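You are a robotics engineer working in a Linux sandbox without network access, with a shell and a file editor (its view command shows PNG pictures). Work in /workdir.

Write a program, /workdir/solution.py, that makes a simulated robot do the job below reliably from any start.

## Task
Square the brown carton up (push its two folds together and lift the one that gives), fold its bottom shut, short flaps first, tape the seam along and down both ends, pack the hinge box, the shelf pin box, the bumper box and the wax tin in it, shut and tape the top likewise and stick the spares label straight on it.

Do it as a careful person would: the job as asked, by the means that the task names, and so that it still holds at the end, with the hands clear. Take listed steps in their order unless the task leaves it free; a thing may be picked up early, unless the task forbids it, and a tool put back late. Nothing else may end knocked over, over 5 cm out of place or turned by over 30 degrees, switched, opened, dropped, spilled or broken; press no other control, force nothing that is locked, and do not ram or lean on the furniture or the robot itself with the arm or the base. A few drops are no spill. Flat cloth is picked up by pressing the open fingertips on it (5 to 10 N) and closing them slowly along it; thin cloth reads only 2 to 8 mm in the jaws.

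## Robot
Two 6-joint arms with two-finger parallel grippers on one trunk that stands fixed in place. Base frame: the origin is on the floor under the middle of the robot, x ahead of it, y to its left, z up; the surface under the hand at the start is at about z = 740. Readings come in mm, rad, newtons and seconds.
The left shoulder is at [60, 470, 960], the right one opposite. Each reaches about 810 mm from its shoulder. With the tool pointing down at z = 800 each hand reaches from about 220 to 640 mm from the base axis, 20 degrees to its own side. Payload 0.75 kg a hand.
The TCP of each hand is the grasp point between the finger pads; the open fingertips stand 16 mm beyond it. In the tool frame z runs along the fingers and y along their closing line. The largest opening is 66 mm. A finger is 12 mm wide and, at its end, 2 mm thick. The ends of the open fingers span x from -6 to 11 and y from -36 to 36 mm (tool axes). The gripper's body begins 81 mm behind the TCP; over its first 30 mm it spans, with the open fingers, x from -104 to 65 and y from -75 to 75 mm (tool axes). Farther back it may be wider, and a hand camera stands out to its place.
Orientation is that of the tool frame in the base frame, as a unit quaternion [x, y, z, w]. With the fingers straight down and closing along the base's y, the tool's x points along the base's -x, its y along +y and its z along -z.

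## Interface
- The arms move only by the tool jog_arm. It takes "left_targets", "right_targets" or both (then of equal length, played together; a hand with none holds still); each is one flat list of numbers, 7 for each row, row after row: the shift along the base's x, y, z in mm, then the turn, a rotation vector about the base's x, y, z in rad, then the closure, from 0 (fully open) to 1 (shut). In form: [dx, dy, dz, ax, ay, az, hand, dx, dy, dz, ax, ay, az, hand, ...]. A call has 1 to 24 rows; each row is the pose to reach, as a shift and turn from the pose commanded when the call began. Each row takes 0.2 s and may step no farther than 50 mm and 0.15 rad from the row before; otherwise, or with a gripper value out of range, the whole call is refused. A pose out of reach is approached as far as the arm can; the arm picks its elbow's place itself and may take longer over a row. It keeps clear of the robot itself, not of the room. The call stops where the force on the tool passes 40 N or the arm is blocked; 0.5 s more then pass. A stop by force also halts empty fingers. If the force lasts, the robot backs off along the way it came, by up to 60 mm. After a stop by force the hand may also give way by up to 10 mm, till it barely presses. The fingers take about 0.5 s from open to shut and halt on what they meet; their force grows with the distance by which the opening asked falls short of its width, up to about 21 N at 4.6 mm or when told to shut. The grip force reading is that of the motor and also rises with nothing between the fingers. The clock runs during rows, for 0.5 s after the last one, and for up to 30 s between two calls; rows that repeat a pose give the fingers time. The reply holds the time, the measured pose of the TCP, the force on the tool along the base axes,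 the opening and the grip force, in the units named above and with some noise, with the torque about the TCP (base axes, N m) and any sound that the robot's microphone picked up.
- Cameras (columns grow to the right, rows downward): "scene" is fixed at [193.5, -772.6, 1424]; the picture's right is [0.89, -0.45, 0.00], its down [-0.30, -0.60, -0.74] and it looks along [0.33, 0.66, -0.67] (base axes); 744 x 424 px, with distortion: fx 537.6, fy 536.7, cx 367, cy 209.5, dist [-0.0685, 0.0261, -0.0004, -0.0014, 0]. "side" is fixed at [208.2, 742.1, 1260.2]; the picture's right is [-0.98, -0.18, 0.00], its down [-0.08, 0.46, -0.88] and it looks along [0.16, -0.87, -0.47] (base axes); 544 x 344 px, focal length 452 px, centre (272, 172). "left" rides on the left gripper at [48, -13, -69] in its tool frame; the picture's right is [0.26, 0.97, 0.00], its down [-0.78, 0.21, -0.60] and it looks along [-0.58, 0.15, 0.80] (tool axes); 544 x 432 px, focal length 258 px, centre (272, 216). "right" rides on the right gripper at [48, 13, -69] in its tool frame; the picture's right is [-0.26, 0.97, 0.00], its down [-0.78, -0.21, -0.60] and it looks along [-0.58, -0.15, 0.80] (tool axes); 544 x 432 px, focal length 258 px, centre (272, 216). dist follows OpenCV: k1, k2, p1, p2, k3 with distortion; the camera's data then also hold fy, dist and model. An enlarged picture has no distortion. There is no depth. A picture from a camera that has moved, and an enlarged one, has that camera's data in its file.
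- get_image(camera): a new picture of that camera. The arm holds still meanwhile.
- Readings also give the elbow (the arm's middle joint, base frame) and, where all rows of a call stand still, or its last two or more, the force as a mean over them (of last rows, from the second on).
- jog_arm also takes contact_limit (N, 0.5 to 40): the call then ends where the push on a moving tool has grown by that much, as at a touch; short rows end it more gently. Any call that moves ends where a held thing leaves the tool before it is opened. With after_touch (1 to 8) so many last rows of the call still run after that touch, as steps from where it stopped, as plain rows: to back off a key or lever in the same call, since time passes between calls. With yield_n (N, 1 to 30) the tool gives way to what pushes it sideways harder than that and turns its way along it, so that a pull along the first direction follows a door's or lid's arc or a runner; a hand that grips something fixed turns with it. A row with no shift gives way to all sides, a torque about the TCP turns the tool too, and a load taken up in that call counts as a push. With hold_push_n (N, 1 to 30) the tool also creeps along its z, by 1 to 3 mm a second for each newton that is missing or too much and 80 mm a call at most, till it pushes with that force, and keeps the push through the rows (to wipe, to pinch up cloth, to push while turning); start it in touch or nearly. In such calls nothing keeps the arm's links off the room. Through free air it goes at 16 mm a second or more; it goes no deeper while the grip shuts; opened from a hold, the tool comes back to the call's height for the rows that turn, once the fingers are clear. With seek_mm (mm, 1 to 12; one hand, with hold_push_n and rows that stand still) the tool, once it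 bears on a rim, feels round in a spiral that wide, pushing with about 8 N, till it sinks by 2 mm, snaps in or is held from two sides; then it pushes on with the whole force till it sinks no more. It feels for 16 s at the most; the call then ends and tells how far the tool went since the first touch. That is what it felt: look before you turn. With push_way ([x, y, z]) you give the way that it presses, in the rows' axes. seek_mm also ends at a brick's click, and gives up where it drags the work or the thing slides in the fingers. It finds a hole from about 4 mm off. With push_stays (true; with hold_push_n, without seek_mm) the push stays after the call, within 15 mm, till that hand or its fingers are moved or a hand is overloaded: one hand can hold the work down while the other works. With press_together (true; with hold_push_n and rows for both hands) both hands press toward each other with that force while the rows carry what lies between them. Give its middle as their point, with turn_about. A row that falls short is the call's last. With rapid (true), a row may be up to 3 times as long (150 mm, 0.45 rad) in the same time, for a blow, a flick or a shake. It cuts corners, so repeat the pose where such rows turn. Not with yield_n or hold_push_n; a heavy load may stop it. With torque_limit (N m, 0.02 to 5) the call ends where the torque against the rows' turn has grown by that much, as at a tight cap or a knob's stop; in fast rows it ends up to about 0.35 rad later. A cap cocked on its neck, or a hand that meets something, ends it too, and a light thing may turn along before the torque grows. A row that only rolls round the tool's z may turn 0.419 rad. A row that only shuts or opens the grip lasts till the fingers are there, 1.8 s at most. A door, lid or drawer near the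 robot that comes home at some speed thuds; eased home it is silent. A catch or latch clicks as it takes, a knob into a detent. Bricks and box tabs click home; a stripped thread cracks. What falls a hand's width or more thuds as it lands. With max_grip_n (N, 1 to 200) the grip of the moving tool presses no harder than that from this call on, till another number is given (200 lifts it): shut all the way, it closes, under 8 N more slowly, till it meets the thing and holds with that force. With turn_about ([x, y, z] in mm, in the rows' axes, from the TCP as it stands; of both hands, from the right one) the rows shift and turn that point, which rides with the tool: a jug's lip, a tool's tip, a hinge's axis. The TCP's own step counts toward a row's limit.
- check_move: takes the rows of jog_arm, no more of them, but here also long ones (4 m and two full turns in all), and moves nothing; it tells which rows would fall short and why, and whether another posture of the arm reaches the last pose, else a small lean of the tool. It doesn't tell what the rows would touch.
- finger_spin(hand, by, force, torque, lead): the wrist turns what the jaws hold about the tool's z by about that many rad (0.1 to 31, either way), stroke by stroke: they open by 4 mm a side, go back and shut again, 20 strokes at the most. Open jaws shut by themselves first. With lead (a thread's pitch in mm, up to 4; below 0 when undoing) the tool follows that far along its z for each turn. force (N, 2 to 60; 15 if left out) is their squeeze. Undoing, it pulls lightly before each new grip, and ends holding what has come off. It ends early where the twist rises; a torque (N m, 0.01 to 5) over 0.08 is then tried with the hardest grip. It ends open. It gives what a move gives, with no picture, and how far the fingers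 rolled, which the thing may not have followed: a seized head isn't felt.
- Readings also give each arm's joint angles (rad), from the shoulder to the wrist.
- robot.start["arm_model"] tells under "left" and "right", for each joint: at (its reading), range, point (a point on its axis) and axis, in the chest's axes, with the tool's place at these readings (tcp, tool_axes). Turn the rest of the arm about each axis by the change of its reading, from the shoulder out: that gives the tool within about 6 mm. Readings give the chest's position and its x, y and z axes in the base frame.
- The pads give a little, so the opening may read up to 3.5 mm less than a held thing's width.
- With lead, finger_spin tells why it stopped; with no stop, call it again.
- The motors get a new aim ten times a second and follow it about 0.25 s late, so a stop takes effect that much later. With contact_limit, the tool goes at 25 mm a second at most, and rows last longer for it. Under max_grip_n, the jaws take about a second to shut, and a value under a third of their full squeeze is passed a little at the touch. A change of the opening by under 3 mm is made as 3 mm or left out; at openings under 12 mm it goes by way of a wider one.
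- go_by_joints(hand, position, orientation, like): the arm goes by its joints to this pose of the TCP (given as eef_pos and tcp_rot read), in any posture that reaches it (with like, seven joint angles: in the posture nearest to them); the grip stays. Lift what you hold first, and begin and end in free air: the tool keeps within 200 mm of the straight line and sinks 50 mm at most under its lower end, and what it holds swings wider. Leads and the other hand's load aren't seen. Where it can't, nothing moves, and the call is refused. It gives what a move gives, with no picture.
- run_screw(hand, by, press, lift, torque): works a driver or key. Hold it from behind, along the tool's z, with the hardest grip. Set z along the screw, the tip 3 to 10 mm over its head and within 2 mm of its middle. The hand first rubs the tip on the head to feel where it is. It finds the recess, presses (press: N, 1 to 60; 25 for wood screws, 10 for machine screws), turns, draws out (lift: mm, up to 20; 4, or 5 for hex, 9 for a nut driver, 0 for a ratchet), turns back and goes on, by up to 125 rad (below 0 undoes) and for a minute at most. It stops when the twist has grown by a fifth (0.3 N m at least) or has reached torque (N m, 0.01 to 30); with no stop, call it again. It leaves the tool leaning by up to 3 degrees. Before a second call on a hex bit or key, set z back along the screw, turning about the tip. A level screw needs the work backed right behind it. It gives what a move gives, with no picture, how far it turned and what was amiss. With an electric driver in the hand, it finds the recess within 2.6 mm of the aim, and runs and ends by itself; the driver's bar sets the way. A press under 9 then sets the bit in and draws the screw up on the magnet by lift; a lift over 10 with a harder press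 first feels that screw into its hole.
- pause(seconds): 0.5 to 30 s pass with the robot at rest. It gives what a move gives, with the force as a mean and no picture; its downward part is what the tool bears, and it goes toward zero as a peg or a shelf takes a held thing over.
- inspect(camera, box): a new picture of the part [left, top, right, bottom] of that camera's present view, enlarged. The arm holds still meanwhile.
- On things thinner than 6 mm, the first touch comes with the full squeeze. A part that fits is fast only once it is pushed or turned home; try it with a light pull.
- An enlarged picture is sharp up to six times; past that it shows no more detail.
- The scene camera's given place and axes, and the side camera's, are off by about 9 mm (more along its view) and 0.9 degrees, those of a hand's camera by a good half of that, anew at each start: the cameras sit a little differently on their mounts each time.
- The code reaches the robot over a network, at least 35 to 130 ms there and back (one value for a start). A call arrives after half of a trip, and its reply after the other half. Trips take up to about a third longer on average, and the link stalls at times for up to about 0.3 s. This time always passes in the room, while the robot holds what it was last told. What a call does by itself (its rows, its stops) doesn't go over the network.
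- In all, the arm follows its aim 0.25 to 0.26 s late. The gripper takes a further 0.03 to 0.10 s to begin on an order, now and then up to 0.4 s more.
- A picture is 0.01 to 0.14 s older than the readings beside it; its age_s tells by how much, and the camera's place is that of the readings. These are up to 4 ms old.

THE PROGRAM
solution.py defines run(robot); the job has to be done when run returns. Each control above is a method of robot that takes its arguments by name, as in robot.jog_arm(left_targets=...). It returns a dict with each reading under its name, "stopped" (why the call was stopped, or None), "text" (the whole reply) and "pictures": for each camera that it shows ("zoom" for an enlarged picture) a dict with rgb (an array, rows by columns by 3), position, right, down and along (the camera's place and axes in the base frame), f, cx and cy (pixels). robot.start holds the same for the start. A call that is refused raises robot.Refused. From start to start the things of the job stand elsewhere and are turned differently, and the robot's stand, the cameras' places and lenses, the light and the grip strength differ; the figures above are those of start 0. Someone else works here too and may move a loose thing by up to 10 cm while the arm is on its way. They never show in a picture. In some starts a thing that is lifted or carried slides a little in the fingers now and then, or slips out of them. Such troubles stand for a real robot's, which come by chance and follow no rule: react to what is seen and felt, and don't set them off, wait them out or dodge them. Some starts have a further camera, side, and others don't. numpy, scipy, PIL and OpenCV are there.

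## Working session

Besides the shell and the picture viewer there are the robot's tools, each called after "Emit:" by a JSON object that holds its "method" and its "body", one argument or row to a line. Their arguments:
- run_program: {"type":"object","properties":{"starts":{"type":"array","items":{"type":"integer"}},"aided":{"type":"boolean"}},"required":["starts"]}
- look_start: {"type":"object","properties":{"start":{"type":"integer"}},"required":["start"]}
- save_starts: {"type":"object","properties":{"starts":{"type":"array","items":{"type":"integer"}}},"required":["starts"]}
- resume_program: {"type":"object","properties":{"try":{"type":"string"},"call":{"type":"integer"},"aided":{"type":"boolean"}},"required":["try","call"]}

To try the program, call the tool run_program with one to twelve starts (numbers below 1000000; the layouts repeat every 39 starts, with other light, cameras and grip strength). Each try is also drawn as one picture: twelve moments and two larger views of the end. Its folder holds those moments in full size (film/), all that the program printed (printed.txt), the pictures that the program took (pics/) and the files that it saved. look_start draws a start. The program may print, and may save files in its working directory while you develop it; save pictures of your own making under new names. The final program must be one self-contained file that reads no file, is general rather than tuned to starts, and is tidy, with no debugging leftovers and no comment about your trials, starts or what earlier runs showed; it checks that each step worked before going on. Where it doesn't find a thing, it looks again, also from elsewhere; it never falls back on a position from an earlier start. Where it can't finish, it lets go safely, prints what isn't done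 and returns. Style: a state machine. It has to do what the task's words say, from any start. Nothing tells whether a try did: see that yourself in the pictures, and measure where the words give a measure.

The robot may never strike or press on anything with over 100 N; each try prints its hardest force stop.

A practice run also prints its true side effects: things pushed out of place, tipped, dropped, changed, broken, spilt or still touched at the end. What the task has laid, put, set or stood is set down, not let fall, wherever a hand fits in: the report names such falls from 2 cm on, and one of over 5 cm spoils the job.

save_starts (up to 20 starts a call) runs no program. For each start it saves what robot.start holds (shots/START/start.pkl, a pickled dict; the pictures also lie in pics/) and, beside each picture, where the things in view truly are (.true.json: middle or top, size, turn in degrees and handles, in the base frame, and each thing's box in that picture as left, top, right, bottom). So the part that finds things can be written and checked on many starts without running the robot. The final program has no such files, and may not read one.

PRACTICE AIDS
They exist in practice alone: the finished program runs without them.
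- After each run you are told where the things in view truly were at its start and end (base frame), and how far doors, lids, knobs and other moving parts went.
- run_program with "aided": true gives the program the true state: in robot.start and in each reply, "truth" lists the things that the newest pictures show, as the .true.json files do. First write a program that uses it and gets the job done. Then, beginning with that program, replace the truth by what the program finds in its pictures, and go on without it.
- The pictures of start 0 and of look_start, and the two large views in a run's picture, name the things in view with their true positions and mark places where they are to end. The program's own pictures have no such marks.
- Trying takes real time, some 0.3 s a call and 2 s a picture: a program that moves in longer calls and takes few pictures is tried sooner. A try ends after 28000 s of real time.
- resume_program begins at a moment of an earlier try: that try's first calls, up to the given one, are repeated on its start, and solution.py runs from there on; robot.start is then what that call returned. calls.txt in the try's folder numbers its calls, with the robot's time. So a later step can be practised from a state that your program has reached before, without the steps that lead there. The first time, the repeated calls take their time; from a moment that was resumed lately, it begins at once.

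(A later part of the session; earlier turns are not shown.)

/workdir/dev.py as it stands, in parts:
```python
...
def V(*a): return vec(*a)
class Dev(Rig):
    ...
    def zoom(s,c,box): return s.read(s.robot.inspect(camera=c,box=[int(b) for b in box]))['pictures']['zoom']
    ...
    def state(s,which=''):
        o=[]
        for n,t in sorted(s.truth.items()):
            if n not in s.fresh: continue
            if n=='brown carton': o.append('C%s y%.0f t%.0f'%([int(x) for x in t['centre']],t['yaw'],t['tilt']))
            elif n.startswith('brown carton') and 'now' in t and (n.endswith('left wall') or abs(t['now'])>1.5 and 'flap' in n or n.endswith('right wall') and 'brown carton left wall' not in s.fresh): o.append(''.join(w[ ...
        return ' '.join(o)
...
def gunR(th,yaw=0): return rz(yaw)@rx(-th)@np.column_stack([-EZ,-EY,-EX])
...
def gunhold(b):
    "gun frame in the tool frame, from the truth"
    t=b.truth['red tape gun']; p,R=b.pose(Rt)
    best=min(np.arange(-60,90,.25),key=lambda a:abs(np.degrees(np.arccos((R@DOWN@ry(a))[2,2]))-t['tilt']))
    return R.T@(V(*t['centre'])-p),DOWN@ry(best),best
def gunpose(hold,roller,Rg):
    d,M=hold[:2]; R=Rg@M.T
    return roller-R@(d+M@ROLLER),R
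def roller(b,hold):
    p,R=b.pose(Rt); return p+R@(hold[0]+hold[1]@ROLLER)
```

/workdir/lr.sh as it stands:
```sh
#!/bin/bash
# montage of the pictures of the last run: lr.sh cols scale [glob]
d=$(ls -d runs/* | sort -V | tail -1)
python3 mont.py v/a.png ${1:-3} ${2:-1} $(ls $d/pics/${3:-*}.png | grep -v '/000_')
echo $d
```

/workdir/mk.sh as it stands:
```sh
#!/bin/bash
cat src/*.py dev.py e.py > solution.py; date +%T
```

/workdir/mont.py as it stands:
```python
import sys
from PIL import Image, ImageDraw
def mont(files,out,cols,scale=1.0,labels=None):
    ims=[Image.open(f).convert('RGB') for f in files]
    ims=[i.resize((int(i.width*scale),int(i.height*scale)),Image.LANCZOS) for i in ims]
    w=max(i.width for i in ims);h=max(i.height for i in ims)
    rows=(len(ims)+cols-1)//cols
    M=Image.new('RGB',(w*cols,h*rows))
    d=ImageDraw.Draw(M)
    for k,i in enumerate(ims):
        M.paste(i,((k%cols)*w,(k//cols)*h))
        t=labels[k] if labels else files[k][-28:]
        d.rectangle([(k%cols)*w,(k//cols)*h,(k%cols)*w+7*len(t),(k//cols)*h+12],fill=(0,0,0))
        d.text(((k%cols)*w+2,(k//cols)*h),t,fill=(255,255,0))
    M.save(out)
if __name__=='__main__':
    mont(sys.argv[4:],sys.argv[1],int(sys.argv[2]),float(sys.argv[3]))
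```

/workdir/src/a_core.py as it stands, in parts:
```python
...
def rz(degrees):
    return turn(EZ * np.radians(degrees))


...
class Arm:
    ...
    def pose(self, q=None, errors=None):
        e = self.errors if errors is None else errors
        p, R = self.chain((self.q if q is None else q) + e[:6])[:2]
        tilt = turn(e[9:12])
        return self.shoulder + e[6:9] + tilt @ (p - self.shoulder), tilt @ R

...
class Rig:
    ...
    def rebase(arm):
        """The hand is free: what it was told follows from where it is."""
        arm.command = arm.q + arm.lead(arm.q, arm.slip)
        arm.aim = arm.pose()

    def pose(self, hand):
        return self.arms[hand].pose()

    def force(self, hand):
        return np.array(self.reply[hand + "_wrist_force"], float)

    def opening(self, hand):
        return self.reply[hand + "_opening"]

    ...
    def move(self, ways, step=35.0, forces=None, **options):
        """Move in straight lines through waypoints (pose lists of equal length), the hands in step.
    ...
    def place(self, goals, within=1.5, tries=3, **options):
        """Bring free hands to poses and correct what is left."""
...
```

Emit:
{"method": "resume_program", "body": {
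  "try": "050_start0",
  "call": 123,
  "aided": true
}}

```text
start 0: the program ran to its end; ended at 230 s after 18 calls; force stops 0; side effects: spares back bottom is still touched; spares front bottom is still touched; spares gun is still touched; picture: runs/052_start0/film.png
truly, at the start (base frame, mm): brown carton middle [460.0, -98.0, 742.0], turned -90.0 degrees; hinge box middle [367.0, 90.0, 760.0], turned -70.0 degrees; brown carton inside top [415.0, -98.0, 828.0], turned -90.0 degrees; shelf pin box middle [328.0, 222.0, 755.0], turned 138.0 degrees; bumper box middle [453.0, 215.0, 752.0], turned 140.0 degrees; wax tin middle [465.0, 92.0, 757.0], turned -99.0 degrees; spares label middle [605.0, 142.0, 815.0], turned -90.0 degrees; brown carton back bottom flap middle [366.0, -268.0, 752.0], turned to 0.0 degrees (shut 90.0, open 0.0); brown carton front bottom flap middle [366.0, -98.0, 742.0], turned to 0.0 degrees (shut 90.0, open 0.0); brown carton back wall middle [460.0, -268.0, 752.0], turned to 178.0 degrees (shut 90.0, open 0.0); brown carton left bottom flap middle [370.0, -63.0, 749.0], turned to 0.0 degrees (shut 90.0, open 0.0); brown carton right bottom flap middle [370.0, -303.0, 745.0], turned to -0.0 degrees (shut 90.0, open 0.0); brown carton left wall middle [460.0, -63.0, 749.0], turned to 2.0 degrees (shut 90.0, open 0.0); brown carton right wall middle [460.0, -303.0, 745.0], turned to 2.0 degrees (shut 90.0, open 0.0); brown carton back top flap middle [554.0, -268.0, 752.0], turned to 0.0 degrees (shut 90.0, open 0.0); brown carton front top flap middle [554.0, -98.0, 742.0], turned to 0.0 degrees (shut 90.0, open 0.0)
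truly, at the end (base frame, mm): brown carton middle [269.0, -114.0, 876.0], turned -90.0 degrees; hinge box middle [356.0, 86.0, 760.0], turned -80.0 degrees; brown carton inside top [356.0, -114.0, 921.0], turned -90.0 degrees; shelf pin box middle [328.0, 222.0, 755.0], turned 138.0 degrees; bumper box middle [453.0, 215.0, 752.0], turned 140.0 degrees; wax tin middle [465.0, 92.0, 757.0], turned -99.0 degrees; spares label middle [605.0, 142.0, 815.0], turned -90.0 degrees; brown carton left bottom flap middle [358.0, -32.0, 923.0], turned to 90.0 degrees (shut 90.0, open 0.0); brown carton left wall middle [356.0, 11.0, 876.0], turned to 91.9 degrees (shut 90.0, open 0.0); brown carton back bottom flap middle [400.0, -108.0, 928.0], turned to 89.4 degrees (shut 90.0, open 0.0); brown carton front bottom flap middle [313.0, -114.0, 927.0], turned to 90.3 degrees (shut 90.0, open 0.0); red tape gun middle [359.0, -252.0, 1100.0], turned -10.0 degrees; brown carton back wall middle [443.0, -108.0, 876.0], turned to 88.1 degrees (shut 90.0, open 0.0); brown carton right bottom flap middle [355.0, -190.0, 918.0], turned to 96.8 degrees (shut 90.0, open 0.0); brown carton left top flap middle [356.0, 11.0, 787.0], turned to -0.1 degrees (shut 90.0, open 0.0); brown carton back top flap middle [441.0, -108.0, 783.0], turned to 2.4 degrees (shut 90.0, open 0.0)
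truly, parts that move: brown carton back bottom flap turns from 90 (shut) to 0 (open) degrees: 0 at the start, 0 to 89.5 on the way, 89.4 at the end; brown carton front bottom flap turns from 90 (shut) to 0 (open) degrees: 0 at the start, 0 to 90.3 on the way, 90.3 at the end; brown carton back wall turns from 90 (shut) to 0 (open) degrees: 178 at the start, 88 to 178 on the way, 88.1 at the end; brown carton left bottom flap turns from 90 (shut) to 0 (open) degrees: 0 at the start, 0 to 90 on the way, 90 at the end; brown carton right bottom flap turns from 90 (shut) to 0 (open) degrees: -0 at the start, -0 to 96.8 on the way, 96.8 at the end; brown carton left wall turns from 90 (shut) to 0 (open) degrees: 2 at the start, 2 to 92 on the way, 91.9 at the end; brown carton right wall turns from 90 (shut) to 0 (open) degrees: 2 at the start, 2 to 2 on the way, 2 at the end; brown carton back top flap turns from 90 (shut) to 0 (open) degrees: 0 at the start, 0 to 2.9 on the way, 2.4 at the end
pre [  -5. -192.  -10.] [-2. -3. -7.] 21.9 [-72.  19.  11.] 17.25 C[270, -114, 876] y-
pre [   2. -159.  -51.] [ 2.  4. -5.] 21.9 [-73.  18.  11.] 16.75 C[270, -114, 876] y-
touch [  -2. -138.  -61.] [-2. -4. -5.] 21.9 [-72.  18.  12.] 16.75 C[270, -114, 876] y-
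press [   0. -136.  -56.] [-2. -7. -6.] 21.9 [-72.  18.  12.] 17.5 C[270, -114, 876] y-
press [   3. -131.  -56.] [-2. -7. -5.] 22.0 [-73.  20.  12.] 17.25 C[270, -114, 876] y-
up [   2. -131.  -41.] [-0. -2. -7.] 22.0 [-72.  20.  12.] 17.25 C[269, -114, 876] y-
up [   2. -131.  -26.] [ 1. -2. -8.] 22.0 [-72.  21.  12.] 17.0 C[269, -114, 876] y-
up [   1. -131.  -11.] [ 1. -2. -9.] 22.0 [-71.  21.  12.] 17.25 C[269, -114, 876] y-
up [   0. -126.    5.] [ 2. -1. -8.] 22.0 [-72.  20.  12.] 17.25 C[269, -114, 876] y-
above [  -0. -131.   30.] [ 1.  2. -7.] 21.9 [-72.  19.  13.] 18.25 C[269, -114, 876] y-
over [  1. -91.  31.] [-2. -5. -7.] 21.9 [-73.  19.  13.] 18.0 C[269, -114, 876] y-
```

```bash
cd /workdir && ./lr.sh 2 1
```

```text
runs/052_start0
```

View /workdir/v/a.png

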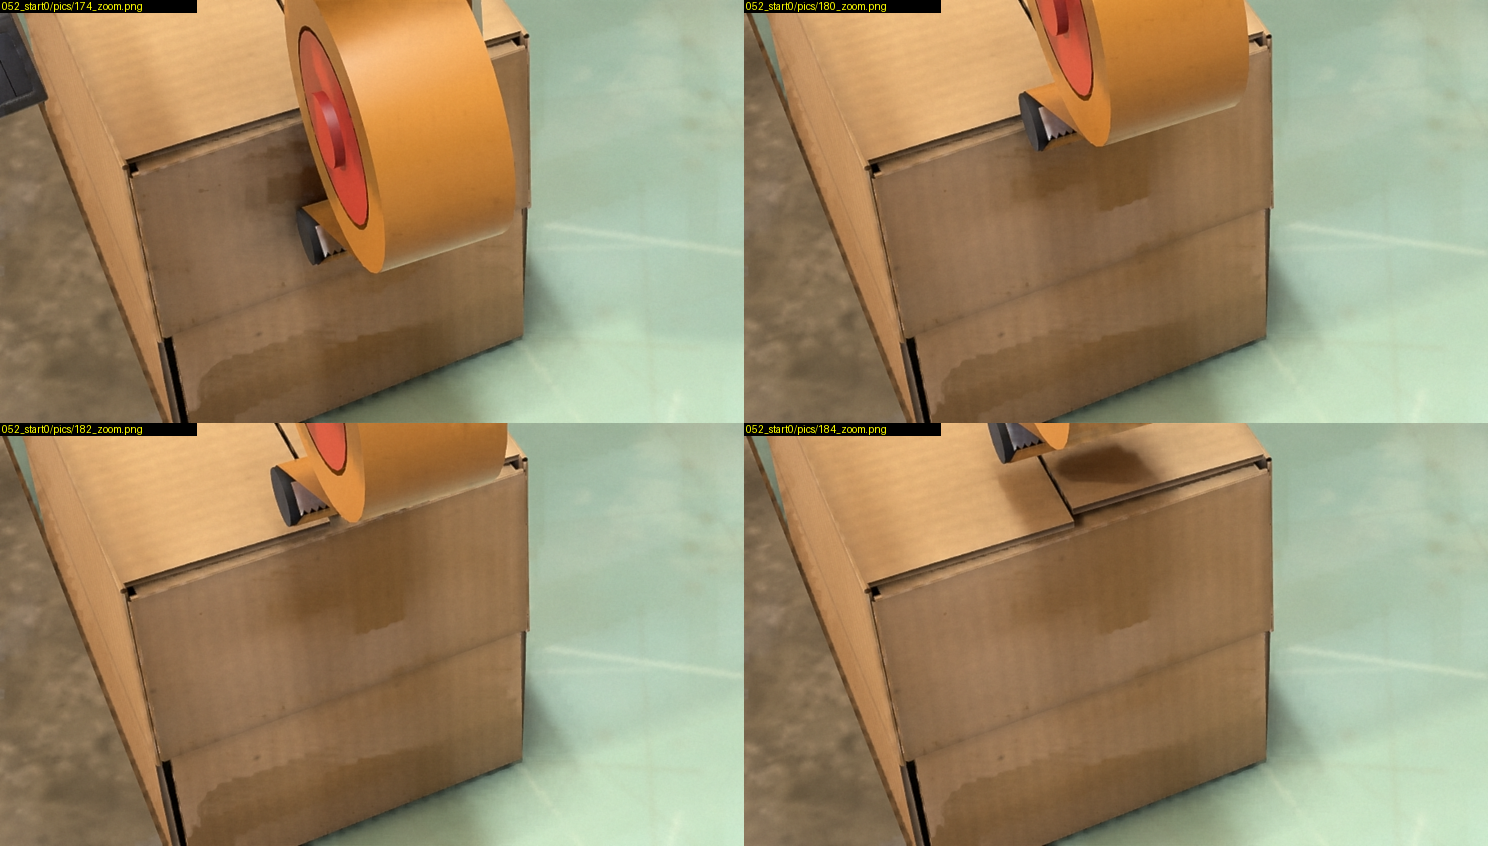

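```bash
cd /workdir && grep -l heard runs/*/printed.txt; cat > e.py <<'E'
def run(robot):
    b=Dev(robot,(0,1)); A=b.arms[Rt]; A.load=V(0,0,3); b.rebase(A)
    c=V(357,-111,928.5); Y=rz(0)
    H=gunhold(b)
    def at(y,z,th=0): return gunpose(H,c+Y@V(0,y,z),Y@gunR(th))
    def pr(t): print(t,(Y.T@(roller(b,H)-c)).round(),b.force(Rt).round(),b.opening(Rt),gunhold(b)[0].round(),gunhold(b)[2],b.state()[:20])
    b.place({Rt:at(-105,30)}); H=gunhold(b); b.place({Rt:at(-105,25)}); pr('pre')
    for z in (12,8,4,0):
        b.move({Rt:[at(-105,z)]},step=8,free=False); pr('press')
    for y in (-95,-85,-70,-50,-30):
        b.move({Rt:[at(y,0)]},step=8,free=False); pr('pull')
    b.zoom('scene',[220,130,400,280])
    b.move({Rt:[at(-30,50)]},step=8,free=False); pr('lift')
    b.zoom('scene',[220,130,400,280])
E
./mk.sh; tail -3 runs/052_start0/calls.txt
```

```text
runs/051_start0/printed.txt
07:51:38
139 228.3 s inspect
140 230.3 s jog_arm
141 230.4 s inspect
```

Emit:
{"method": "resume_program", "body": {
  "try": "052_start0",
  "call": 140,
  "aided": true
}}

```text
start 0: the program ran to its end; ended at 249 s after 18 calls; force stops 0; side effects: spares front bottom is still touched; spares gun is still touched; picture: runs/053_start0/film.png
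truly, at the start (base frame, mm): brown carton middle [460.0, -98.0, 742.0], turned -90.0 degrees; hinge box middle [367.0, 90.0, 760.0], turned -70.0 degrees; brown carton inside top [415.0, -98.0, 828.0], turned -90.0 degrees; shelf pin box middle [328.0, 222.0, 755.0], turned 138.0 degrees; bumper box middle [453.0, 215.0, 752.0], turned 140.0 degrees; wax tin middle [465.0, 92.0, 757.0], turned -99.0 degrees; spares label middle [605.0, 142.0, 815.0], turned -90.0 degrees; brown carton back bottom flap middle [366.0, -268.0, 752.0], turned to 0.0 degrees (shut 90.0, open 0.0); brown carton front bottom flap middle [366.0, -98.0, 742.0], turned to 0.0 degrees (shut 90.0, open 0.0); brown carton back wall middle [460.0, -268.0, 752.0], turned to 178.0 degrees (shut 90.0, open 0.0); brown carton left bottom flap middle [370.0, -63.0, 749.0], turned to 0.0 degrees (shut 90.0, open 0.0); brown carton right bottom flap middle [370.0, -303.0, 745.0], turned to -0.0 degrees (shut 90.0, open 0.0); brown carton left wall middle [460.0, -63.0, 749.0], turned to 2.0 degrees (shut 90.0, open 0.0); brown carton right wall middle [460.0, -303.0, 745.0], turned to 2.0 degrees (shut 90.0, open 0.0); brown carton back top flap middle [554.0, -268.0, 752.0], turned to 0.0 degrees (shut 90.0, open 0.0); brown carton front top flap middle [554.0, -98.0, 742.0], turned to 0.0 degrees (shut 90.0, open 0.0)
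truly, at the end (base frame, mm): brown carton middle [269.0, -114.0, 876.0], turned -90.0 degrees; hinge box middle [356.0, 86.0, 760.0], turned -80.0 degrees; brown carton inside top [356.0, -114.0, 921.0], turned -90.0 degrees; shelf pin box middle [328.0, 222.0, 755.0], turned 138.0 degrees; bumper box middle [453.0, 215.0, 752.0], turned 140.0 degrees; wax tin middle [465.0, 92.0, 757.0], turned -99.0 degrees; spares label middle [605.0, 142.0, 815.0], turned -90.0 degrees; brown carton left bottom flap middle [357.0, -32.0, 922.0], turned to 91.6 degrees (shut 90.0, open 0.0); brown carton left wall middle [356.0, 11.0, 876.0], turned to 91.9 degrees (shut 90.0, open 0.0); brown carton back bottom flap middle [399.0, -108.0, 927.0], turned to 90.3 degrees (shut 90.0, open 0.0); brown carton front bottom flap middle [312.0, -114.0, 927.0], turned to 90.4 degrees (shut 90.0, open 0.0); red tape gun middle [360.0, -185.0, 1119.0], turned 127.0 degrees; brown carton back wall middle [443.0, -108.0, 876.0], turned to 88.1 degrees (shut 90.0, open 0.0); brown carton right bottom flap middle [354.0, -190.0, 918.0], turned to 96.8 degrees (shut 90.0, open 0.0); brown carton left top flap middle [356.0, 11.0, 787.0], turned to -0.1 degrees (shut 90.0, open 0.0); brown carton back top flap middle [441.0, -108.0, 783.0], turned to 2.1 degrees (shut 90.0, open 0.0)
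truly, parts that move: brown carton back bottom flap turns from 90 (shut) to 0 (open) degrees: 0 at the start, 0 to 90.3 on the way, 90.3 at the end; brown carton front bottom flap turns from 90 (shut) to 0 (open) degrees: 0 at the start, 0 to 90.4 on the way, 90.4 at the end; brown carton back wall turns from 90 (shut) to 0 (open) degrees: 178 at the start, 88 to 178 on the way, 88.1 at the end; brown carton left bottom flap turns from 90 (shut) to 0 (open) degrees: 0 at the start, 0 to 91.6 on the way, 91.6 at the end; brown carton right bottom flap turns from 90 (shut) to 0 (open) degrees: -0 at the start, -0 to 96.8 on the way, 96.8 at the end; brown carton left wall turns from 90 (shut) to 0 (open) degrees: 2 at the start, 2 to 92 on the way, 91.9 at the end; brown carton right wall turns from 90 (shut) to 0 (open) degrees: 2 at the start, 2 to 2 on the way, 2 at the end; brown carton back top flap turns from 90 (shut) to 0 (open) degrees: 0 at the start, 0 to 2.9 on the way, 2.1 at the end
pre [  -1. -105.   25.] [-2. -4. -6.] 21.9 [-73.  18.  13.] 18.0 C[269, -114, 876] y-
press [  5. -99.  13.] [1. 1. 0.] 21.9 [-73.  18.  13.] 18.25 C[269, -114, 876] y-
press [  5. -99.  12.] [4. 4. 1.] 21.9 [-72.  19.  13.] 18.25 C[269, -114, 876] y-
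    heard: rip
press [  6. -99.  13.] [3. 2. 3.] 21.9 [-73.  18.  13.] 18.0 C[269, -114, 876] y-
press [  7. -99.  12.] [2. 2. 6.] 21.9 [-72.  19.  13.] 17.5 C[269, -114, 876] y-
pull [ 10. -88.  12.] [-1. -4.  2.] 21.9 [-73.  18.  11.] 16.0 C[269, -114, 876] y-
    heard: rip
pull [ 10. -78.  11.] [-0. -4.  2.] 21.9 [-73.  18.  11.] 16.25 C[269, -114, 876] y-
    heard: rip
pull [ 10. -62.  11.] [-2. -4.  2.] 21.9 [-72.  18.  11.] 16.25 C[269, -114, 876] y-
    heard: rip
pull [ 10. -44.  11.] [-2. -5.  2.] 21.9 [-73.  18.  11.] 16.25 C[269, -114, 876] y-
    heard: rip
pull [  8. -23.  11.] [-0. -6.  1.] 21.9 [-73.  18.  11.] 16.5 C[269, -114, 876] y-
lift [  4. -25.  49.] [ 0.  1. -8.] 21.9 [-72.  18.  13.] 16.5 C[269, -114, 876] y-
```

```bash
cd /workdir && ./lr.sh 2 1
```

```text
runs/053_start0
```

View /workdir/v/a.png

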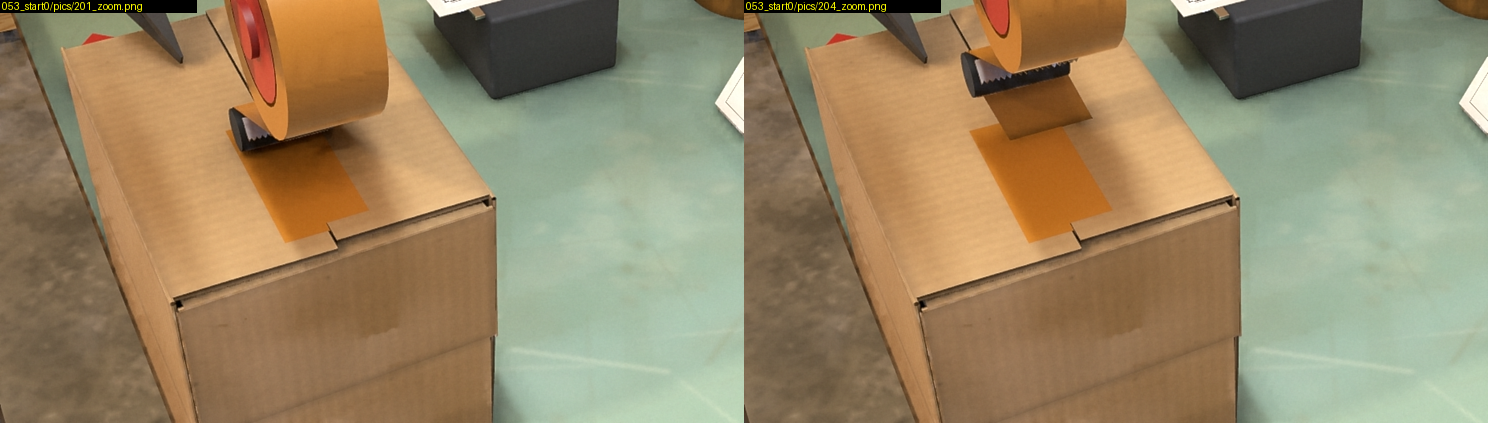

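```bash
cd /workdir && cat > e.py <<'E'
def run(robot):
    b=Dev(robot,(0,1)); A=b.arms[Rt]; A.load=V(0,0,3); b.rebase(A)
    c=V(357,-111,928.5); Y=rz(0)
    H=gunhold(b)
    def at(y,z,th=0): return gunpose(H,c+Y@V(0,y,z),Y@gunR(th))
    def pr(t): print(t,(Y.T@(roller(b,H)-c)).round(),b.force(Rt).round(),b.opening(Rt),gunhold(b)[0].round(),gunhold(b)[2],b.state()[20:])
    p,R=b.pose(L); b.move({L:[(p+V(0,100,100),R)]}); pr('left off')
    b.zoom('side',[190,40,360,200])
    b.move({Rt:[at(40,50)]},step=10); pr('on')
    b.zoom('side',[190,40,360,200]); b.zoom('scene',[200,60,420,280])
    b.move({Rt:[at(0,50),at(-100,100)]},step=10); pr('back')
    b.zoom('scene',[200,60,420,280])
    b.move({Rt:[at(-200,150)]},step=10); pr('far')
    b.zoom('scene',[200,60,420,280]); b.zoom('side',[190,40,360,200])
E
./mk.sh; tail -3 runs/053_start0/calls.txt
```

```text
07:54:03
156 246.6 s inspect
157 248.8 s jog_arm
158 248.9 s inspect
```

Emit:
{"method": "resume_program", "body": {
  "try": "053_start0",
  "call": 157,
  "aided": true
}}

```text
start 0: the program ran to its end; ended at 261 s after 10 calls; force stops 0; side effects: spares gun is still touched; picture: runs/054_start0/film.png
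truly, at the start (base frame, mm): brown carton middle [460.0, -98.0, 742.0], turned -90.0 degrees; hinge box middle [367.0, 90.0, 760.0], turned -70.0 degrees; brown carton inside top [415.0, -98.0, 828.0], turned -90.0 degrees; shelf pin box middle [328.0, 222.0, 755.0], turned 138.0 degrees; bumper box middle [453.0, 215.0, 752.0], turned 140.0 degrees; wax tin middle [465.0, 92.0, 757.0], turned -99.0 degrees; spares label middle [605.0, 142.0, 815.0], turned -90.0 degrees; brown carton back bottom flap middle [366.0, -268.0, 752.0], turned to 0.0 degrees (shut 90.0, open 0.0); brown carton front bottom flap middle [366.0, -98.0, 742.0], turned to 0.0 degrees (shut 90.0, open 0.0); brown carton back wall middle [460.0, -268.0, 752.0], turned to 178.0 degrees (shut 90.0, open 0.0); brown carton left bottom flap middle [370.0, -63.0, 749.0], turned to 0.0 degrees (shut 90.0, open 0.0); brown carton right bottom flap middle [370.0, -303.0, 745.0], turned to -0.0 degrees (shut 90.0, open 0.0); brown carton left wall middle [460.0, -63.0, 749.0], turned to 2.0 degrees (shut 90.0, open 0.0); brown carton right wall middle [460.0, -303.0, 745.0], turned to 2.0 degrees (shut 90.0, open 0.0); brown carton back top flap middle [554.0, -268.0, 752.0], turned to 0.0 degrees (shut 90.0, open 0.0); brown carton front top flap middle [554.0, -98.0, 742.0], turned to 0.0 degrees (shut 90.0, open 0.0)
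truly, at the end (base frame, mm): brown carton middle [270.0, -113.0, 876.0], turned -89.0 degrees; hinge box middle [356.0, 86.0, 760.0], turned -80.0 degrees; brown carton inside top [356.0, -112.0, 921.0], turned -89.0 degrees; shelf pin box middle [328.0, 222.0, 755.0], turned 138.0 degrees; bumper box middle [453.0, 215.0, 752.0], turned 140.0 degrees; wax tin middle [465.0, 92.0, 757.0], turned -99.0 degrees; spares label middle [605.0, 142.0, 815.0], turned -90.0 degrees; red tape gun middle [356.0, -361.0, 1222.0], turned 56.0 degrees; brown carton left bottom flap middle [357.0, -30.0, 922.0], turned to 91.6 degrees (shut 90.0, open 0.0); brown carton left wall middle [355.0, 13.0, 876.0], turned to 91.9 degrees (shut 90.0, open 0.0); brown carton back bottom flap middle [400.0, -105.0, 927.0], turned to 90.3 degrees (shut 90.0, open 0.0); brown carton front bottom flap middle [313.0, -112.0, 927.0], turned to 90.4 degrees (shut 90.0, open 0.0); brown carton back wall middle [443.0, -105.0, 876.0], turned to 88.1 degrees (shut 90.0, open 0.0); brown carton left top flap middle [355.0, 13.0, 787.0], turned to -0.1 degrees (shut 90.0, open 0.0); brown carton right bottom flap middle [356.0, -188.0, 918.0], turned to 96.8 degrees (shut 90.0, open 0.0); brown carton back top flap middle [442.0, -105.0, 783.0], turned to 1.5 degrees (shut 90.0, open 0.0)
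truly, parts that move: brown carton back bottom flap turns from 90 (shut) to 0 (open) degrees: 0 at the start, 0 to 90.3 on the way, 90.3 at the end; brown carton front bottom flap turns from 90 (shut) to 0 (open) degrees: 0 at the start, 0 to 90.4 on the way, 90.4 at the end; brown carton back wall turns from 90 (shut) to 0 (open) degrees: 178 at the start, 88.1 to 178 on the way, 88.1 at the end; brown carton left bottom flap turns from 90 (shut) to 0 (open) degrees: 0 at the start, 0 to 91.6 on the way, 91.6 at the end; brown carton right bottom flap turns from 90 (shut) to 0 (open) degrees: -0 at the start, -0 to 96.8 on the way, 96.8 at the end; brown carton left wall turns from 90 (shut) to 0 (open) degrees: 2 at the start, 2 to 91.9 on the way, 91.9 at the end; brown carton right wall turns from 90 (shut) to 0 (open) degrees: 2 at the start, 2 to 2 on the way, 2 at the end; brown carton back top flap turns from 90 (shut) to 0 (open) degrees: 0 at the start, 0 to 2.4 on the way, 1.5 at the end
left off [  1. -24.  49.] [ 0.  1. -6.] 21.9 [-73.  18.  13.] 16.5 89 t90 bBf=90 fBf=90 lBf=92 lw=92 rBf=97
on [-1. 41. 57.] [-1. -6. -7.] 21.9 [-73.  17.  12.] 16.5 89 t90 bBf=90 fBf=90 lBf=92 lw=92 rBf=97
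    heard: snap
back [  -0. -101.   99.] [ 2.  5. -1.] 21.9 [-73.  18.  12.] 16.5 89 t90 bBf=90 fBf=90 lBf=92 lw=92 rBf=97
far [   1. -199.  152.] [ 1.  3. -4.] 21.9 [-73.  17.  11.] 17.25 89 t90 bBf=90 fBf=90 lBf=92 lw=92 rBf=97
```

```bash
cd /workdir && ./lr.sh 3 0.9
```

```text
runs/054_start0
```

View /workdir/v/a.png

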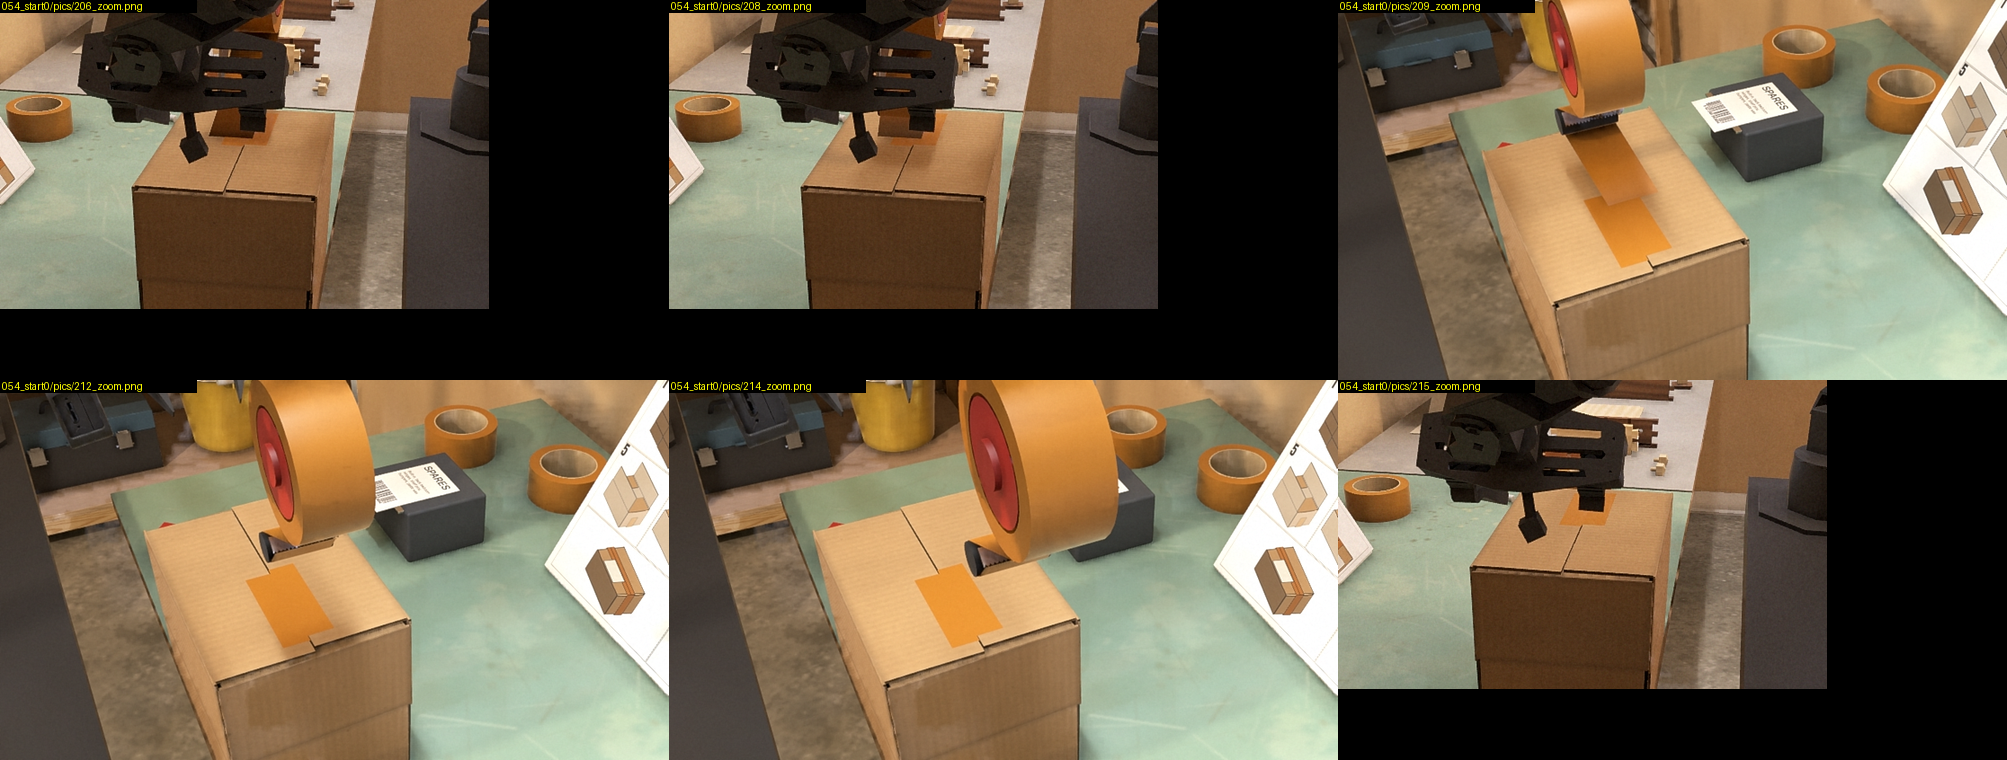

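```bash
cd /workdir && cat > e.py <<'E'
def run(robot):
    b=Dev(robot,(0,1)); A=b.arms[Rt]; A.load=V(0,0,3); b.rebase(A)
    c=V(357,-111,928.5); Y=rz(0)
    H=gunhold(b)
    def at(y,z,th=0): return gunpose(H,c+Y@V(0,y,z),Y@gunR(th))
    def pr(t): print(t,(Y.T@(roller(b,H)-c)).round(),b.force(Rt).round(),b.opening(Rt),gunhold(b)[0].round(),b.state()[:20])
    b.move({Rt:[at(-190,0)]},step=20); H=gunhold(b); pr('pre')
    th=-50
    b.move({Rt:[at(-170,-30,th)]},step=15); pr('tilt')
    b.place({Rt:at(-150,-55,th)}); pr('pre')
    for y in (-138,-134,-130,-126,-122):
        b.move({Rt:[at(y,-55,th)]},step=8,free=False); pr(y)
    for z in (-48,-40,-32,-24,-16,-8,0):
        b.move({Rt:[at(-122,z,th)]},step=8,free=False); pr('up')
    b.zoom('scene',[240,190,380,310])
    b.move({Rt:[at(-124,6,th),at(-118,6,-25),at(-110,2,0)]},step=8,free=False); pr('round')
    b.move({Rt:[at(-60,2,0)]},step=8,free=False); pr('over')
    b.zoom('scene',[240,170,400,310])
E
./mk.sh
```

```text
07:55:56
```

Emit:
{"method": "resume_program", "body": {
  "try": "050_start0",
  "call": 123,
  "aided": true
}}

```text
start 0: the program crashed; ended at 214 s after 1 calls; force stops 0; side effects: spares back bottom is still touched; spares front bottom is still touched; spares gun is still touched; picture: runs/055_start0/film.png
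truly, at the start (base frame, mm): brown carton middle [460.0, -98.0, 742.0], turned -90.0 degrees; hinge box middle [367.0, 90.0, 760.0], turned -70.0 degrees; brown carton inside top [415.0, -98.0, 828.0], turned -90.0 degrees; shelf pin box middle [328.0, 222.0, 755.0], turned 138.0 degrees; bumper box middle [453.0, 215.0, 752.0], turned 140.0 degrees; wax tin middle [465.0, 92.0, 757.0], turned -99.0 degrees; spares label middle [605.0, 142.0, 815.0], turned -90.0 degrees; brown carton back bottom flap middle [366.0, -268.0, 752.0], turned to 0.0 degrees (shut 90.0, open 0.0); brown carton front bottom flap middle [366.0, -98.0, 742.0], turned to 0.0 degrees (shut 90.0, open 0.0); brown carton back wall middle [460.0, -268.0, 752.0], turned to 178.0 degrees (shut 90.0, open 0.0); brown carton left bottom flap middle [370.0, -63.0, 749.0], turned to 0.0 degrees (shut 90.0, open 0.0); brown carton right bottom flap middle [370.0, -303.0, 745.0], turned to -0.0 degrees (shut 90.0, open 0.0); brown carton left wall middle [460.0, -63.0, 749.0], turned to 2.0 degrees (shut 90.0, open 0.0); brown carton right wall middle [460.0, -303.0, 745.0], turned to 2.0 degrees (shut 90.0, open 0.0); brown carton back top flap middle [554.0, -268.0, 752.0], turned to 0.0 degrees (shut 90.0, open 0.0); brown carton front top flap middle [554.0, -98.0, 742.0], turned to 0.0 degrees (shut 90.0, open 0.0)
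truly, at the end (base frame, mm): brown carton middle [270.0, -114.0, 876.0], turned -90.0 degrees; hinge box middle [356.0, 86.0, 760.0], turned -80.0 degrees; brown carton inside top [357.0, -114.0, 921.0], turned -90.0 degrees; shelf pin box middle [328.0, 222.0, 755.0], turned 138.0 degrees; bumper box middle [453.0, 215.0, 752.0], turned 140.0 degrees; wax tin middle [465.0, 92.0, 757.0], turned -99.0 degrees; spares label middle [605.0, 142.0, 815.0], turned -90.0 degrees; brown carton left bottom flap middle [358.0, -32.0, 923.0], turned to 90.0 degrees (shut 90.0, open 0.0); brown carton left wall middle [357.0, 11.0, 876.0], turned to 92.0 degrees (shut 90.0, open 0.0); brown carton back bottom flap middle [401.0, -108.0, 928.0], turned to 89.5 degrees (shut 90.0, open 0.0); brown carton front bottom flap middle [313.0, -114.0, 927.0], turned to 90.3 degrees (shut 90.0, open 0.0); red tape gun middle [354.0, -352.0, 1060.0], turned 163.0 degrees; brown carton back wall middle [444.0, -108.0, 876.0], turned to 88.0 degrees (shut 90.0, open 0.0); brown carton right bottom flap middle [356.0, -190.0, 918.0], turned to 96.8 degrees (shut 90.0, open 0.0); brown carton left top flap middle [357.0, 11.0, 787.0], turned to -0.1 degrees (shut 90.0, open 0.0); brown carton back top flap middle [442.0, -108.0, 783.0], turned to 2.9 degrees (shut 90.0, open 0.0)
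truly, parts that move: brown carton back bottom flap turns from 90 (shut) to 0 (open) degrees: 0 at the start, 0 to 89.5 on the way, 89.5 at the end; brown carton front bottom flap turns from 90 (shut) to 0 (open) degrees: 0 at the start, 0 to 90.3 on the way, 90.3 at the end; brown carton back wall turns from 90 (shut) to 0 (open) degrees: 178 at the start, 88 to 178 on the way, 88 at the end; brown carton left bottom flap turns from 90 (shut) to 0 (open) degrees: 0 at the start, 0 to 90 on the way, 90 at the end; brown carton right bottom flap turns from 90 (shut) to 0 (open) degrees: -0 at the start, -0 to 96.8 on the way, 96.8 at the end; brown carton left wall turns from 90 (shut) to 0 (open) degrees: 2 at the start, 2 to 92 on the way, 92 at the end; brown carton right wall turns from 90 (shut) to 0 (open) degrees: 2 at the start, 2 to 2 on the way, 2 at the end; brown carton back top flap turns from 90 (shut) to 0 (open) degrees: 0 at the start, 0 to 2.9 on the way, 2.9 at the end
pre [  -5. -192.  -10.] [-2. -3. -7.] 21.9 [-72.  19.  11.] C[270, -114, 876] y-
Traceback (most recent call last):
  File "solution.py", line 388, in run
    b.move({Rt:[at(-170,-30,th)]},step=15); pr('tilt')
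    ~~~~~~^^^^^^^^^^^^^^^^^^^^^^^^^^^^^^^^
  File "solution.py", line 279, in move
    raise Failure(f"the {h} arm cannot reach {np.round(way[-1][0])}")
<run_path>.Failure: the right arm cannot reach [ 368. -465. 1012.]
```

```bash
cd /workdir && ./lr.sh 2 1
```

```text
runs/055_start0ls: cannot access 'runs/055_start0/pics/*.png': No such file or directory
Traceback (most recent call last):
  File "/workdir/mont.py", line 17, in <module>
    mont(sys.argv[4:],sys.argv[1],int(sys.argv[2]),float(sys.argv[3]))
    ~~~~^^^^^^^^^^^^^^^^^^^^^^^^^^^^^^^^^^^^^^^^^^^^^^^^^^^^^^^^^^^^^^
  File "/workdir/mont.py", line 6, in mont
    w=max(i.width for i in ims);h=max(i.height for i in ims)
ValueError: max() iterable argument is empty
```

View /workdir/v/a.png

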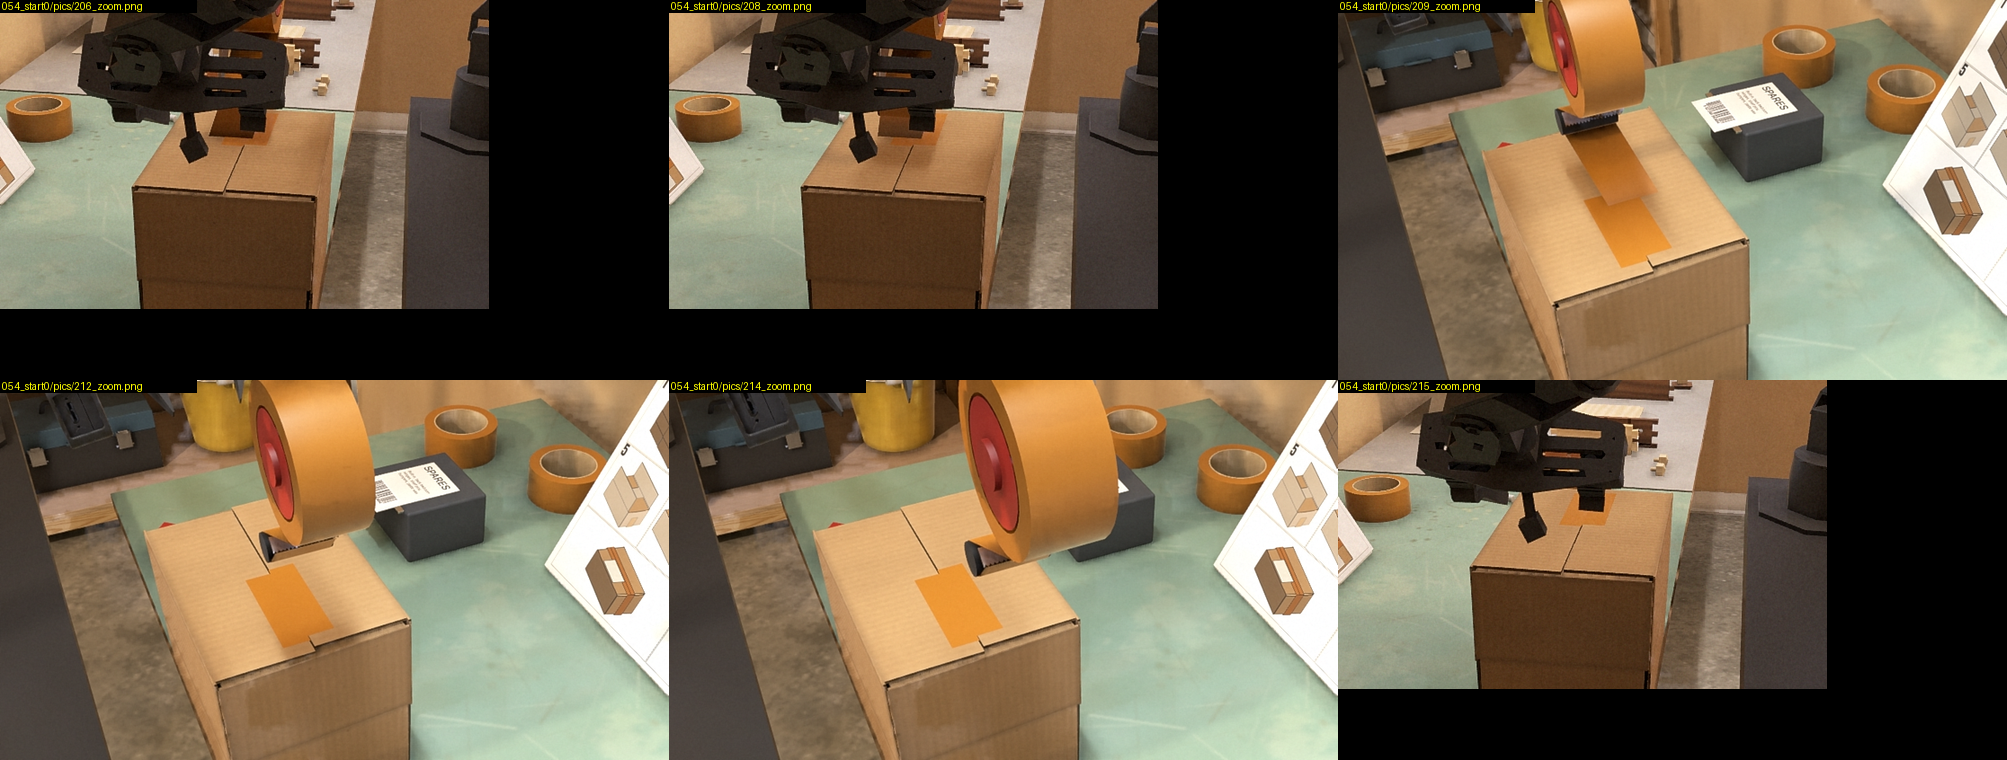

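```bash
cd /workdir && sed -i 's/th=-50/th=-15/; s/for y in (-138,-134,-130,-126,-122):/for y in (-134,-126,-120,-114,-108,-102):/; s/at(-122,z,th)/at(-104,z,th)/; s/(-48,-40,-32,-24,-16,-8,0)/(-48,-40,-32,-24,-16,-8,0,6)/; s/at(-124,6,th),at(-118,6,-25),at(-110,2,0)/at(-104,10,th),at(-100,2,0)/' e.py && ./mk.sh
```

```text
07:56:58
```

Emit:
{"method": "resume_program", "body": {
  "try": "050_start0",
  "call": 123,
  "aided": true
}}

```text
start 0: the program ran to its end; ended at 239 s after 24 calls; force stops 0; side effects: spares back bottom is still touched; spares front bottom is still touched; spares gun is still touched; picture: runs/056_start0/film.png
truly, at the start (base frame, mm): brown carton middle [460.0, -98.0, 742.0], turned -90.0 degrees; hinge box middle [367.0, 90.0, 760.0], turned -70.0 degrees; brown carton inside top [415.0, -98.0, 828.0], turned -90.0 degrees; shelf pin box middle [328.0, 222.0, 755.0], turned 138.0 degrees; bumper box middle [453.0, 215.0, 752.0], turned 140.0 degrees; wax tin middle [465.0, 92.0, 757.0], turned -99.0 degrees; spares label middle [605.0, 142.0, 815.0], turned -90.0 degrees; brown carton back bottom flap middle [366.0, -268.0, 752.0], turned to 0.0 degrees (shut 90.0, open 0.0); brown carton front bottom flap middle [366.0, -98.0, 742.0], turned to 0.0 degrees (shut 90.0, open 0.0); brown carton back wall middle [460.0, -268.0, 752.0], turned to 178.0 degrees (shut 90.0, open 0.0); brown carton left bottom flap middle [370.0, -63.0, 749.0], turned to 0.0 degrees (shut 90.0, open 0.0); brown carton right bottom flap middle [370.0, -303.0, 745.0], turned to -0.0 degrees (shut 90.0, open 0.0); brown carton left wall middle [460.0, -63.0, 749.0], turned to 2.0 degrees (shut 90.0, open 0.0); brown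 carton right wall middle [460.0, -303.0, 745.0], turned to 2.0 degrees (shut 90.0, open 0.0); brown carton back top flap middle [554.0, -268.0, 752.0], turned to 0.0 degrees (shut 90.0, open 0.0); brown carton front top flap middle [554.0, -98.0, 742.0], turned to 0.0 degrees (shut 90.0, open 0.0)
truly, at the end (base frame, mm): brown carton middle [269.0, -113.0, 876.0], turned -90.0 degrees; hinge box middle [356.0, 86.0, 760.0], turned -80.0 degrees; brown carton inside top [356.0, -113.0, 921.0], turned -90.0 degrees; shelf pin box middle [328.0, 222.0, 755.0], turned 138.0 degrees; bumper box middle [453.0, 215.0, 752.0], turned 140.0 degrees; wax tin middle [465.0, 92.0, 757.0], turned -99.0 degrees; spares label middle [605.0, 142.0, 815.0], turned -90.0 degrees; brown carton left bottom flap middle [357.0, -32.0, 923.0], turned to 90.0 degrees (shut 90.0, open 0.0); brown carton left wall middle [356.0, 11.0, 876.0], turned to 91.7 degrees (shut 90.0, open 0.0); brown carton back bottom flap middle [399.0, -108.0, 928.0], turned to 89.3 degrees (shut 90.0, open 0.0); brown carton front bottom flap middle [312.0, -113.0, 927.0], turned to 90.3 degrees (shut 90.0, open 0.0); red tape gun middle [362.0, -250.0, 1083.0], turned -89.0 degrees; brown carton back wall middle [443.0, -108.0, 876.0], turned to 88.3 degrees (shut 90.0, open 0.0); brown carton right bottom flap middle [354.0, -189.0, 918.0], turned to 96.8 degrees (shut 90.0, open 0.0); brown carton left top flap middle [356.0, 11.0, 787.0], turned to -0.1 degrees (shut 90.0, open 0.0); brown carton back top flap middle [441.0, -108.0, 783.0], turned to 2.1 degrees (shut 90.0, open 0.0)
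truly, parts that move: brown carton back bottom flap turns from 90 (shut) to 0 (open) degrees: 0 at the start, 0 to 89.5 on the way, 89.3 at the end; brown carton front bottom flap turns from 90 (shut) to 0 (open) degrees: 0 at the start, 0 to 90.3 on the way, 90.3 at the end; brown carton back wall turns from 90 (shut) to 0 (open) degrees: 178 at the start, 88 to 178 on the way, 88.3 at the end; brown carton left bottom flap turns from 90 (shut) to 0 (open) degrees: 0 at the start, 0 to 90 on the way, 90 at the end; brown carton right bottom flap turns from 90 (shut) to 0 (open) degrees: -0 at the start, -0 to 96.8 on the way, 96.8 at the end; brown carton left wall turns from 90 (shut) to 0 (open) degrees: 2 at the start, 2 to 92 on the way, 91.7 at the end; brown carton right wall turns from 90 (shut) to 0 (open) degrees: 2 at the start, 2 to 2 on the way, 2 at the end; brown carton back top flap turns from 90 (shut) to 0 (open) degrees: 0 at the start, 0 to 2.9 on the way, 2.1 at the end
pre [  -5. -192.  -10.] [-2. -3. -7.] 21.9 [-72.  18.  12.] C[270, -114, 876] y-
tilt [  -1. -171.  -33.] [ 2.  4. -2.] 21.9 [-72.  18.  12.] C[270, -114, 876] y-
pre [   5. -150.  -51.] [ 0.  1. -6.] 21.9 [-72.  17.  12.] C[270, -114, 876] y-
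-134 [   0. -136.  -55.] [-2. -6. -5.] 21.9 [-72.  19.  12.] C[270, -114, 876] y-
-126 [   2. -133.  -57.] [-3. -7. -5.] 21.9 [-72.  19.  12.] C[270, -114, 876] y-
-120 [   3. -127.  -56.] [-2. -8. -4.] 22.2 [-71.  22.  11.] C[270, -114, 876] y-
-114 [   3. -122.  -57.] [-3. -7. -5.] 22.4 [-72.  23.  12.] C[270, -114, 876] y-
-108 [   3. -116.  -56.] [-2. -8. -5.] 23.0 [-71.  25.  12.] C[270, -114, 876] y-
-102 [   3. -111.  -56.] [-2. -8. -5.] 23.4 [-70.  27.  12.] C[270, -114, 876] y-
up [   3. -110.  -48.] [ 2. -1. -8.] 23.4 [-70.  27.  11.] C[269, -114, 876] y-
up [   3. -109.  -39.] [ 1. -2. -9.] 23.4 [-71.  28.  12.] C[269, -114, 876] y-
up [   2. -110.  -32.] [ 1. -1. -9.] 23.4 [-70.  28.  12.] C[269, -114, 876] y-
up [   2. -110.  -24.] [ 1. -2. -8.] 23.4 [-70.  28.  12.] C[269, -114, 876] y-
up [   2. -110.  -16.] [ 2. -2. -9.] 23.4 [-70.  28.  12.] C[269, -114, 876] y-
up [   2. -110.   -8.] [-0. -1. -8.] 23.4 [-70.  27.  12.] C[269, -114, 876] y-
up [   2. -109.   -0.] [-0. -1. -8.] 23.4 [-71.  27.  12.] C[269, -114, 877] y-
up [   2. -109.    6.] [ 1. -2. -8.] 23.4 [-70.  28.  12.] C[269, -114, 876] y-
    heard: rip
round [   4. -105.    5.] [-2. -7. -5.] 23.4 [-70.  27.  11.] C[269, -114, 876] y-
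over [  6. -72.   7.] [-0. -9. -2.] 25.8 [-68.  38.  11.] C[269, -113, 876] y-
```

```bash
cd /workdir && ./lr.sh 2 1
```

```text
runs/056_start0
```

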